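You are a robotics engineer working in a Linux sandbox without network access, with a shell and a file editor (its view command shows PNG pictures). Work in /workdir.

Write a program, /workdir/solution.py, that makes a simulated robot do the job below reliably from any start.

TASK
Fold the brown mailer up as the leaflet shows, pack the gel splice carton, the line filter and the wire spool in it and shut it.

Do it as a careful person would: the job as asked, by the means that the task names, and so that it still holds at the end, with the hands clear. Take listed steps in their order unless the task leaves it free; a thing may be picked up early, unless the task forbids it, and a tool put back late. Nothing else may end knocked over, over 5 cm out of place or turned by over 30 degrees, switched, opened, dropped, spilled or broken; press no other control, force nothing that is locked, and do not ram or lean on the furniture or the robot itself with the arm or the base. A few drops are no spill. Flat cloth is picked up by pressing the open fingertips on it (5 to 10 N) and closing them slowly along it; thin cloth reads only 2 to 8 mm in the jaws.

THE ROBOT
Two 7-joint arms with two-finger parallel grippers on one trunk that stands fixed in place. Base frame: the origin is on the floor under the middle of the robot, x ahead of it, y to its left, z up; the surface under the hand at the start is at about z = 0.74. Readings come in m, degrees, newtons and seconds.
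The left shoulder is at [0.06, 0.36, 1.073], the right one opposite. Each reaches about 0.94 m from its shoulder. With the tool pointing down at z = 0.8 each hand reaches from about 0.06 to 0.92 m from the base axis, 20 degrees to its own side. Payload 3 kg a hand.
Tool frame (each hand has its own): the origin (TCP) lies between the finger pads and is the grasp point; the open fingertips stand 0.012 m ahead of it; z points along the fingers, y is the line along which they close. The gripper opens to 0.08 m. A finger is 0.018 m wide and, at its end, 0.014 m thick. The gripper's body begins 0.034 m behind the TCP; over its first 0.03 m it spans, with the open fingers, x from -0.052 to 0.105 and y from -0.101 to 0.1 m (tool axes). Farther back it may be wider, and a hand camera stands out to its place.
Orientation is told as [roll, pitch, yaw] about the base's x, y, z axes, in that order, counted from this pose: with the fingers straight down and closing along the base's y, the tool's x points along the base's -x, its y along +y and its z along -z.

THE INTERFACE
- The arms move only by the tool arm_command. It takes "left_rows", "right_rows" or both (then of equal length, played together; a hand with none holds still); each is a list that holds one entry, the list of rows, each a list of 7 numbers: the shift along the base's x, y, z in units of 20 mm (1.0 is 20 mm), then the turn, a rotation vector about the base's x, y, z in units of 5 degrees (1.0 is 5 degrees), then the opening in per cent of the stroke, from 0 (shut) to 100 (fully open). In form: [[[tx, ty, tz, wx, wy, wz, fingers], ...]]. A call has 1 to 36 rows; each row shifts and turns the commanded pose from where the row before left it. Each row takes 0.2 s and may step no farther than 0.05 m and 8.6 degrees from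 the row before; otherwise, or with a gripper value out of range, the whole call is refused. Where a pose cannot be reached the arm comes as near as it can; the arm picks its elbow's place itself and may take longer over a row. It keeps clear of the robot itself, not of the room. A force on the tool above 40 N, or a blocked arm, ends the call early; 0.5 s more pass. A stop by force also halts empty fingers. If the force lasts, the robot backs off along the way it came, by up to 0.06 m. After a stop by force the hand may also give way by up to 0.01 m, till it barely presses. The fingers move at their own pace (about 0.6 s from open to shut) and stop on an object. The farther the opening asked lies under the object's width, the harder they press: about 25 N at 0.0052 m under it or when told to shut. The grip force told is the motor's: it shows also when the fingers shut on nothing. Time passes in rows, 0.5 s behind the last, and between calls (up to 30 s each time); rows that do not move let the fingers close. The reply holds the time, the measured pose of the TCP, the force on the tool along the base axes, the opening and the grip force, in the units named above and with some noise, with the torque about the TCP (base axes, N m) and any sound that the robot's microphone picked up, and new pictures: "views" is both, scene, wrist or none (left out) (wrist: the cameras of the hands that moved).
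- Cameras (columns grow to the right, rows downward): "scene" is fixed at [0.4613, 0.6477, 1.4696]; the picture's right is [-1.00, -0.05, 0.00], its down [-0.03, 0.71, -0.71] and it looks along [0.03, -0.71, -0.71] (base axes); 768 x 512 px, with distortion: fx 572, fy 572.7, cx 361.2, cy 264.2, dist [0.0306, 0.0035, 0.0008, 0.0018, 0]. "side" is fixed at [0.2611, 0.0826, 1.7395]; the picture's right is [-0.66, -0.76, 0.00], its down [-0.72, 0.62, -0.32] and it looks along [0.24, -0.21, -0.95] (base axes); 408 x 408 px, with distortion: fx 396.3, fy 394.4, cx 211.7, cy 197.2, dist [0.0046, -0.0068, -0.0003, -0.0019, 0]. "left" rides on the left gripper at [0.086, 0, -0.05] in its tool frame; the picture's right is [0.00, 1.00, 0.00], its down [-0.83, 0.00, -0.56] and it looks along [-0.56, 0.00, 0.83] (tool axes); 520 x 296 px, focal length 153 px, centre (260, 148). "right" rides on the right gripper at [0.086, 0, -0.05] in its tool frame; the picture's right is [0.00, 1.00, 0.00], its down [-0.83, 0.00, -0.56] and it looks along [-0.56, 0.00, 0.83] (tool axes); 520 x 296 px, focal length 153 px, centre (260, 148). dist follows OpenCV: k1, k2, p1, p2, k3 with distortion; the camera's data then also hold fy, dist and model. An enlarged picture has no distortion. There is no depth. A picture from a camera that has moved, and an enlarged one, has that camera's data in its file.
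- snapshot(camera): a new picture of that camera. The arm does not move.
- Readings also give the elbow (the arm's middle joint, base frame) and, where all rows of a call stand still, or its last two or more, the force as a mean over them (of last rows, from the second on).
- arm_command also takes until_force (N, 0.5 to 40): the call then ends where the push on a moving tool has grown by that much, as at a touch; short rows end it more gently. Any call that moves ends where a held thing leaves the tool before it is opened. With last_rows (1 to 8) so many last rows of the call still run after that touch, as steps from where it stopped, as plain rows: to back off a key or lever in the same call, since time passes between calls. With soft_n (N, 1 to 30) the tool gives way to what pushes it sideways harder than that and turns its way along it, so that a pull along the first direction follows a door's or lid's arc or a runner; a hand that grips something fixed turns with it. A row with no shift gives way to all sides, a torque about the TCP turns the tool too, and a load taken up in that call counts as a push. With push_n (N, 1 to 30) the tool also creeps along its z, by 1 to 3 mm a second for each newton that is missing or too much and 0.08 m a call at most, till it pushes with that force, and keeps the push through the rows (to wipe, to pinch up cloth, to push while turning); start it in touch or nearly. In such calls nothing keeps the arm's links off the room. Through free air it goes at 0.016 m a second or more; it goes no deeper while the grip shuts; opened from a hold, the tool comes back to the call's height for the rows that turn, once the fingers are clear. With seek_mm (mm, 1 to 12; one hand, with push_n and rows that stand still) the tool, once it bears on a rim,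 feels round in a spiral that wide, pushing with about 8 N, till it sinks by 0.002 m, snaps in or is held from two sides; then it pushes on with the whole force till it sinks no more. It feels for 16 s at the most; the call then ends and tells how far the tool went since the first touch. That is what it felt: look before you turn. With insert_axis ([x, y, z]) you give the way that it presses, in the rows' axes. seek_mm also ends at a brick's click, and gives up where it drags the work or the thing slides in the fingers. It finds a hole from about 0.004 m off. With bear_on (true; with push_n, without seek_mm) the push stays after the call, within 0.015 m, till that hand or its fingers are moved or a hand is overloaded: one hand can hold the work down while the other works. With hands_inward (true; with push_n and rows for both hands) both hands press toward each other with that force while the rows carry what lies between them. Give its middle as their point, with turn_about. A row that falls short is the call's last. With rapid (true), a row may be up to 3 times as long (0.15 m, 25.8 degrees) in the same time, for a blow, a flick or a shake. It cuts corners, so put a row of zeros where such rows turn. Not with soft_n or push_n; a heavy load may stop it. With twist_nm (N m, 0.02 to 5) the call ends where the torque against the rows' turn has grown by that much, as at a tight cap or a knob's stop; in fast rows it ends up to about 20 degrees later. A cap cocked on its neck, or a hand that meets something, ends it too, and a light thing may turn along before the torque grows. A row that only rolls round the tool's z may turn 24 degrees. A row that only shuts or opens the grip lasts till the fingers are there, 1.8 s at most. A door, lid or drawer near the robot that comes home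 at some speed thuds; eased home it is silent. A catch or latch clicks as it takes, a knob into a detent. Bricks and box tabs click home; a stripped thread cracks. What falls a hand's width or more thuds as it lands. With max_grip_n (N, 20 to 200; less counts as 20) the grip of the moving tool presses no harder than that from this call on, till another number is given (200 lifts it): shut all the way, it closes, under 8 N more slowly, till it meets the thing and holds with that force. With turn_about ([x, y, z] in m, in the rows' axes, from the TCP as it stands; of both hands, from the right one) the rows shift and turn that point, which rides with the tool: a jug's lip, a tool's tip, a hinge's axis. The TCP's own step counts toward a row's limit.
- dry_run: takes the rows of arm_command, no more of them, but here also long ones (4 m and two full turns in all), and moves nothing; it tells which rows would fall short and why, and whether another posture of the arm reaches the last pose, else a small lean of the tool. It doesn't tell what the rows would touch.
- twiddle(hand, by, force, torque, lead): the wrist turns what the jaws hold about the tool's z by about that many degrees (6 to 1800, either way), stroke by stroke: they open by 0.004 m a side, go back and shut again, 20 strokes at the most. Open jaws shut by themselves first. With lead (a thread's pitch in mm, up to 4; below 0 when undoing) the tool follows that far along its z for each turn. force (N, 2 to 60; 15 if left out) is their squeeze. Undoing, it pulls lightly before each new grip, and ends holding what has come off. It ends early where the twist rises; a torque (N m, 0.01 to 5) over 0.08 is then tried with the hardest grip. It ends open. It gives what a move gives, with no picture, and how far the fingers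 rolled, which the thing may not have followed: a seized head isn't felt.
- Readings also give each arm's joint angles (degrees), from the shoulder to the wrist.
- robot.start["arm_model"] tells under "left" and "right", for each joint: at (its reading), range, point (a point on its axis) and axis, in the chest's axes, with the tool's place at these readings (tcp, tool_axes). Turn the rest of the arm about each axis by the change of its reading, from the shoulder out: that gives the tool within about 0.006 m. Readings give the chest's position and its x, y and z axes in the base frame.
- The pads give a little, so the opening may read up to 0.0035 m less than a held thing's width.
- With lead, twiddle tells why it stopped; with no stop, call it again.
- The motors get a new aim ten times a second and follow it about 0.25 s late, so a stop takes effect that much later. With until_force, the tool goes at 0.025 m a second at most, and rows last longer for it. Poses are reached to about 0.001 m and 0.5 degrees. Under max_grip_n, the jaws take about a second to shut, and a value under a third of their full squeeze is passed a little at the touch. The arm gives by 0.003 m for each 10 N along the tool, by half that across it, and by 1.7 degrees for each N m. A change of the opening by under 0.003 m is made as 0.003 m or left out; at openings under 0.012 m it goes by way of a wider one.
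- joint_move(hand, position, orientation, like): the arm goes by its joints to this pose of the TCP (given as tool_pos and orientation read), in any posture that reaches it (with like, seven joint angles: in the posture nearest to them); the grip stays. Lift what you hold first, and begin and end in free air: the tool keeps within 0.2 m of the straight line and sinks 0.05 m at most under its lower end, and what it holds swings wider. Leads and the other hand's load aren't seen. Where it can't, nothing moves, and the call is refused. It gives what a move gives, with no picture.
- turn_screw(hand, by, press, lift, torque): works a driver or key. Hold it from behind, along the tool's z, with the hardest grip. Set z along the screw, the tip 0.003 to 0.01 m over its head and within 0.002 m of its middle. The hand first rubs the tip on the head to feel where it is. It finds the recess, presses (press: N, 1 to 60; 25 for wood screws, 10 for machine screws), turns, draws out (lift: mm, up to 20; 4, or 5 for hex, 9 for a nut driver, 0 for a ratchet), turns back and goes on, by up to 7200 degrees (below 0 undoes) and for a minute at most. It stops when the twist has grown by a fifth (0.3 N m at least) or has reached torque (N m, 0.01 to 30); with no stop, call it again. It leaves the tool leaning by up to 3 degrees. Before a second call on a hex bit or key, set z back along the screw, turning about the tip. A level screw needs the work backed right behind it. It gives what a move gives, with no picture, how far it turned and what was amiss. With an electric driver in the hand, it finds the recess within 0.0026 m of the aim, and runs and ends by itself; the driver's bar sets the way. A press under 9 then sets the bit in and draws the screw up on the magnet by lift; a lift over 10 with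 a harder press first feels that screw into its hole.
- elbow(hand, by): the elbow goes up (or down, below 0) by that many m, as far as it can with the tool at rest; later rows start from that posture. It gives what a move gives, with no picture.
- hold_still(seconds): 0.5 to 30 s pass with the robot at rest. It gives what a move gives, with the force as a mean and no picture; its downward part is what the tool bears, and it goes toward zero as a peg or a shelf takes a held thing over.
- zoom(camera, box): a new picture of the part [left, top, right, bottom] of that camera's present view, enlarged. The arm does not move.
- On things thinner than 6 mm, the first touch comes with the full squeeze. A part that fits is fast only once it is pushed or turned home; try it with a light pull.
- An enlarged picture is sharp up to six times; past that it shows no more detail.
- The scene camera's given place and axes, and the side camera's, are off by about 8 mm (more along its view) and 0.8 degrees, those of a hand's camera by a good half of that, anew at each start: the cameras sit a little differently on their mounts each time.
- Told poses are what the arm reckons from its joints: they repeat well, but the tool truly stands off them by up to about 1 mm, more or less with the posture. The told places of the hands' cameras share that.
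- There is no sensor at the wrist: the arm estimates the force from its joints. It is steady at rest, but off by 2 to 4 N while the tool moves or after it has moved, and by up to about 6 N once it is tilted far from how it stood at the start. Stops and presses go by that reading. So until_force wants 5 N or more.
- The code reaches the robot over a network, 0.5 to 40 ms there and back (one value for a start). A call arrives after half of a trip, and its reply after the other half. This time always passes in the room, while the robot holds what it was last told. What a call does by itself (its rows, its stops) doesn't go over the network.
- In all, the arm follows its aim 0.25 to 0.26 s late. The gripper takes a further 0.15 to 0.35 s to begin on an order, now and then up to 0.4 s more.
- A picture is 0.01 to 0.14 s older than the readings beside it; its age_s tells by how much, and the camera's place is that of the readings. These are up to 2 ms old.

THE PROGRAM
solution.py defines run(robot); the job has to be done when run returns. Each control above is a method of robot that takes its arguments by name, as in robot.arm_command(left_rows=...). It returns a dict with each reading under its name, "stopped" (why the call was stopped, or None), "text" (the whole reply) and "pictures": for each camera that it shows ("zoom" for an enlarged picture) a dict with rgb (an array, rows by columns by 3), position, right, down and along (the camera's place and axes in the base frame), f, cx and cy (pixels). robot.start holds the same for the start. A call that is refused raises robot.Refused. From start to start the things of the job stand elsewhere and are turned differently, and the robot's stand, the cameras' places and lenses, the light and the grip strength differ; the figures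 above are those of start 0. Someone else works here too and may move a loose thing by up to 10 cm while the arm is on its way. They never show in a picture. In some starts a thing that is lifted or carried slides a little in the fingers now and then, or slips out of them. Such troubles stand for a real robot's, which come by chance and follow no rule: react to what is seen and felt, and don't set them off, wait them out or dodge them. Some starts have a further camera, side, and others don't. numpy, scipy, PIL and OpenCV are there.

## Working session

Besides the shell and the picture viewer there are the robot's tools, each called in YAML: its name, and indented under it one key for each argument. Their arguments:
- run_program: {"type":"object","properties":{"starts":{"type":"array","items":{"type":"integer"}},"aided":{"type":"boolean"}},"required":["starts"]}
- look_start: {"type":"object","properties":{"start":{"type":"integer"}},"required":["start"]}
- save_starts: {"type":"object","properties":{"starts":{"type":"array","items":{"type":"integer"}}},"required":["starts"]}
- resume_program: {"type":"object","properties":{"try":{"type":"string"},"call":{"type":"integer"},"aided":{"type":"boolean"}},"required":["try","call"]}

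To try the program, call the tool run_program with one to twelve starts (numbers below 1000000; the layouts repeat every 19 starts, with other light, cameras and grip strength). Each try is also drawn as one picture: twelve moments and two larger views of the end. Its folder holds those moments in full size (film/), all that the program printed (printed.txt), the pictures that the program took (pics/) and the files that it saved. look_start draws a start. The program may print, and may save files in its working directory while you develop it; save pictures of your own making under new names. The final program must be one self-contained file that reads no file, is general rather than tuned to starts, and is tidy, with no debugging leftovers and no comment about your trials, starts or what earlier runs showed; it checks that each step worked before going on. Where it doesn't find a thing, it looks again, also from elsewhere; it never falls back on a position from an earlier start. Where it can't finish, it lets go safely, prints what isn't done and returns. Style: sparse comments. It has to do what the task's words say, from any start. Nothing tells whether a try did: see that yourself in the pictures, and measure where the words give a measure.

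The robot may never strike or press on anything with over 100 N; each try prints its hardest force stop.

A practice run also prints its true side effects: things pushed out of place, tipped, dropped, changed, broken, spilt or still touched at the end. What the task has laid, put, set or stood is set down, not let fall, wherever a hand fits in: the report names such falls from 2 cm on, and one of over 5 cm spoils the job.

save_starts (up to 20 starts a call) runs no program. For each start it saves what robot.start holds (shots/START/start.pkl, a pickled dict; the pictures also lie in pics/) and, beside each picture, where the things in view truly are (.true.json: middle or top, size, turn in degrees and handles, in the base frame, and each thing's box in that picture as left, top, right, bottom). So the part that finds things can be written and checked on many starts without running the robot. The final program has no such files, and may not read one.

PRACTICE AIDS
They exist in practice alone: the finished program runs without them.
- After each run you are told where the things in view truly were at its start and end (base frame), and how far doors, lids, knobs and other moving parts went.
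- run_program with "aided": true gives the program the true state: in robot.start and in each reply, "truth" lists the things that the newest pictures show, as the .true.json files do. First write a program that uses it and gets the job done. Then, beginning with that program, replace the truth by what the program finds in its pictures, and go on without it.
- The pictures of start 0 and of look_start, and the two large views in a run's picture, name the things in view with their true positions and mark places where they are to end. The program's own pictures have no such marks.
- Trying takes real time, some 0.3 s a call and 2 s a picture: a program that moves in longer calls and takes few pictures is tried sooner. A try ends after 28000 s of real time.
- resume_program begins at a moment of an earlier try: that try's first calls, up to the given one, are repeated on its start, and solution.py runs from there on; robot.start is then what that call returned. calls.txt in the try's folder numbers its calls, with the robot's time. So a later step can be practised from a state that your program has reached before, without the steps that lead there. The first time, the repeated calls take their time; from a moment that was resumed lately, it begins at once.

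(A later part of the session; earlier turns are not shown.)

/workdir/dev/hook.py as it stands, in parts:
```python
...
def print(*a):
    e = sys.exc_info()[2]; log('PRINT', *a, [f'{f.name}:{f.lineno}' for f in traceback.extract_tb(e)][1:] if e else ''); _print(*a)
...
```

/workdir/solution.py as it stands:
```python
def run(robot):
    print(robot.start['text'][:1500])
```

resume_program:
  try: "087_start117"
  call: 32
  aided: true

```text
start 117: the program ran to its end; ended at 50 s after 0 calls; force stops 1, the hardest at 40 N; side effects: none; picture: runs/088_start117/film.png
truly, at the start (base frame, m): brown mailer middle [0.496, -0.047, 0.741], turned 129.0 degrees; gel splice carton middle [0.542, -0.302, 0.748], turned -42.0 degrees; brown mailer inside top [0.493, -0.05, 0.743], turned 129.0 degrees; line filter middle [0.393, -0.323, 0.749], turned 117.0 degrees; wire spool middle [0.645, 0.257, 0.748], turned -103.0 degrees; brown mailer right front ear middle [0.493, 0.089, 0.741], turned to -0.0 degrees (shut 90.0, open 0.0); brown mailer front wall middle [0.562, 0.006, 0.741], turned to 0.0 degrees (shut 90.0, open 0.0); brown mailer left lid wing middle [0.429, -0.232, 0.741], turned to 0.0 degrees (shut 90.0, open 0.0); brown mailer left back ear middle [0.499, -0.183, 0.741], turned to 0.0 degrees (shut 90.0, open 0.0); brown mailer right outer wall middle [0.419, 0.048, 0.741], turned to -0.0 degrees (shut 90.0, open 0.0); brown mailer left inner wall middle [0.619, -0.198, 0.741], turned to -0.0 degrees (shut 90.0, open 0.0); brown mailer right wall top middle [0.396, 0.076, 0.741], turned to -0.0 degrees (shut 90.0, open 0.0); brown mailer left wall top middle [0.596, -0.17, 0.741], turned to -0.0 degrees (shut 90.0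, open 0.0); brown mailer left outer wall middle [0.573, -0.142, 0.741], turned to -0.0 degrees (shut 90.0, open 0.0); brown mailer right inner wall middle [0.373, 0.104, 0.741], turned to -0.0 degrees (shut 90.0, open 0.0); brown mailer left front ear middle [0.629, -0.078, 0.741], turned to -0.0 degrees (shut 90.0, open 0.0)
truly, at the end (base frame, m): brown mailer middle [0.498, -0.037, 0.741], turned 134.0 degrees; gel splice carton middle [0.542, -0.302, 0.748], turned -42.0 degrees; brown mailer inside top [0.495, -0.039, 0.743], turned 134.0 degrees; line filter middle [0.393, -0.323, 0.749], turned 117.0 degrees; wire spool middle [0.686, 0.297, 0.748], turned -74.0 degrees; brown mailer left inner wall middle [0.633, -0.177, 0.742], turned to -0.0 degrees (shut 90.0, open 0.0); brown mailer left wall top middle [0.608, -0.151, 0.742], turned to -0.0 degrees (shut 90.0, open 0.0); brown mailer left back ear middle [0.513, -0.172, 0.742], turned to 0.0 degrees (shut 90.0, open 0.0); brown mailer left outer wall middle [0.583, -0.125, 0.742], turned to 0.0 degrees (shut 90.0, open 0.0); brown mailer left lid wing middle [0.447, -0.226, 0.742], turned to 0.0 degrees (shut 90.0, open 0.0); brown mailer left front ear middle [0.633, -0.057, 0.742], turned to 0.0 degrees (shut 90.0, open 0.0); brown mailer back wall middle [0.437, -0.096, 0.741], turned to -0.0 degrees (shut 90.0, open 0.0); brown mailer lid middle [0.377, -0.153, 0.742], turned to 0.0 degrees (shut 90.0, open 0.0); brown mailer front wall middle [0.559, 0.022, 0.741], turned to 0.0 degrees (shut 90.0, open 0.0); brown mailer tuck flap middle [0.319, -0.208, 0.742], turned to -0.0 degrees (shut 90.0, open 0.0); brown mailer right inner wall middle [0.364, 0.104, 0.742], turned to -0.0 degrees (shut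 90.0, open 0.0)
truly, parts that move: brown mailer right front ear turns from 90 (shut) to 0 (open) degrees: -0 at the start, -0 to -0 on the way, -0 at the end; brown mailer front wall turns from 90 (shut) to 0 (open) degrees: 0 at the start, 0 to 0 on the way, 0 at the end; brown mailer left lid wing turns from 90 (shut) to 0 (open) degrees: 0 at the start, 0 to 0 on the way, 0 at the end; brown mailer left back ear turns from 90 (shut) to 0 (open) degrees: 0 at the start, 0 to 0 on the way, 0 at the end; brown mailer right outer wall turns from 90 (shut) to 0 (open) degrees: -0 at the start, -0 to -0 on the way, -0 at the end; brown mailer left inner wall turns from 90 (shut) to 0 (open) degrees: -0 at the start, -0 to -0 on the way, -0 at the end; brown mailer right wall top turns from 90 (shut) to 0 (open) degrees: -0 at the start, -0 to -0 on the way, -0 at the end; brown mailer left wall top turns from 90 (shut) to 0 (open) degrees: -0 at the start, -0 to -0 on the way, -0 at the end
time_s: 50.2
left_tool_pos: [0.401, 0.2337, 0.9808]
left_orientation: [-0.3, 0.0, -45.0]
left_contact_force: [-1.0, -0.2, 1.2]
left_ft_torque: [0.08, -0.09, 0.16]
left_width: 0.0638
left_grasp_force: 0.0
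left_joint angles: [12.4, -25.1, 8.2, 158.7, 5.2, 46.4, -28.7]
left_elbow: [-0.001, 0.361, 1.394]
right_tool_pos: [0.5904, -0.2282, 0.7539]
right_orientation: [0.1, -0.1, 0.1]
right_contact_force: [-0.6, 0.7, -2.3]
right_ft_torque: [-0.04, -0.16, -0.1]
right_width: 0.0
right_grasp_force: 0.0
right_joint angles: [-5.7, 35.6, 16.9, 124.4, -25.3, 23.2, 31.6]
right_elbow: [0.3088, -0.3609, 1.2841]
right joints allow a turn about the tool's z of: [140.0, -260.0]
chest position: [-0.0001, -0.0, 1.073]
chest axes: [[1.0, 0.0, 0.0], [0.0, 1.0, 0.0], [0.0, 0.0, 1.0]]
stops so far: 1, the hardest at 40 N
stopped in row 21 (right hand): the force on the tool passed its limit at 40 N (the readings are from after the stop); the commanded pose is now the measured one
```

```bash
cd /workdir && cp final_087.py solution.py && rm final_087.py && md5sum solution.py runs/087_start777777/solution.py runs/086_start100/solution.py && python3 -c "import solution; print(solution.run)" && head -20 solution.py && tail -9 solution.py && cat runs/08[67]_start*/printed.txt | sort | uniq -c
```

```text
920edc5f55431b5a7ee71e2e543ed962  solution.py
920edc5f55431b5a7ee71e2e543ed962  runs/087_start777777/solution.py
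920edc5f55431b5a7ee71e2e543ed962  runs/086_start100/solution.py
<function run at 0x7f96c678e520>
"""Folds the brown mailer, packs the three parts and shuts it.

Lengths are mm and angles degrees. The mailer's frame has its origin on the table under the
middle of the base, y toward the lid, x to the right and z up.
"""
from collections import namedtuple
from contextlib import suppress

import cv2
import numpy as np
from scipy.optimize import least_squares
from scipy.spatial.transform import Rotation

X, Y, Z = np.eye(3)
DOWN = np.diag([-1.0, 1.0, -1.0])
HANDS = ('left', 'right')
SIDE = {'left': -1, 'right': 1}
OTHER = {'left': 'right', 'right': 'left'}
TABLE = 740.0
ELBOW_UP = [8, -28, 6, 160, 4, 47, -35]


def run(robot):
    job = Job(robot)
    todo = job.steps()
    while todo and job.attempt(*todo[0]):
        todo.pop(0)
    job.clear_off()
    print('Not done: ' + ', '.join(step[0] for step in todo) if todo else 'The mailer is folded, packed and shut.')
     24 The mailer is folded, packed and shut.
      5 pack the wire spool: the wire spool is not in the mailer
      1 raise the back wall: the lid is not in the fingers
```

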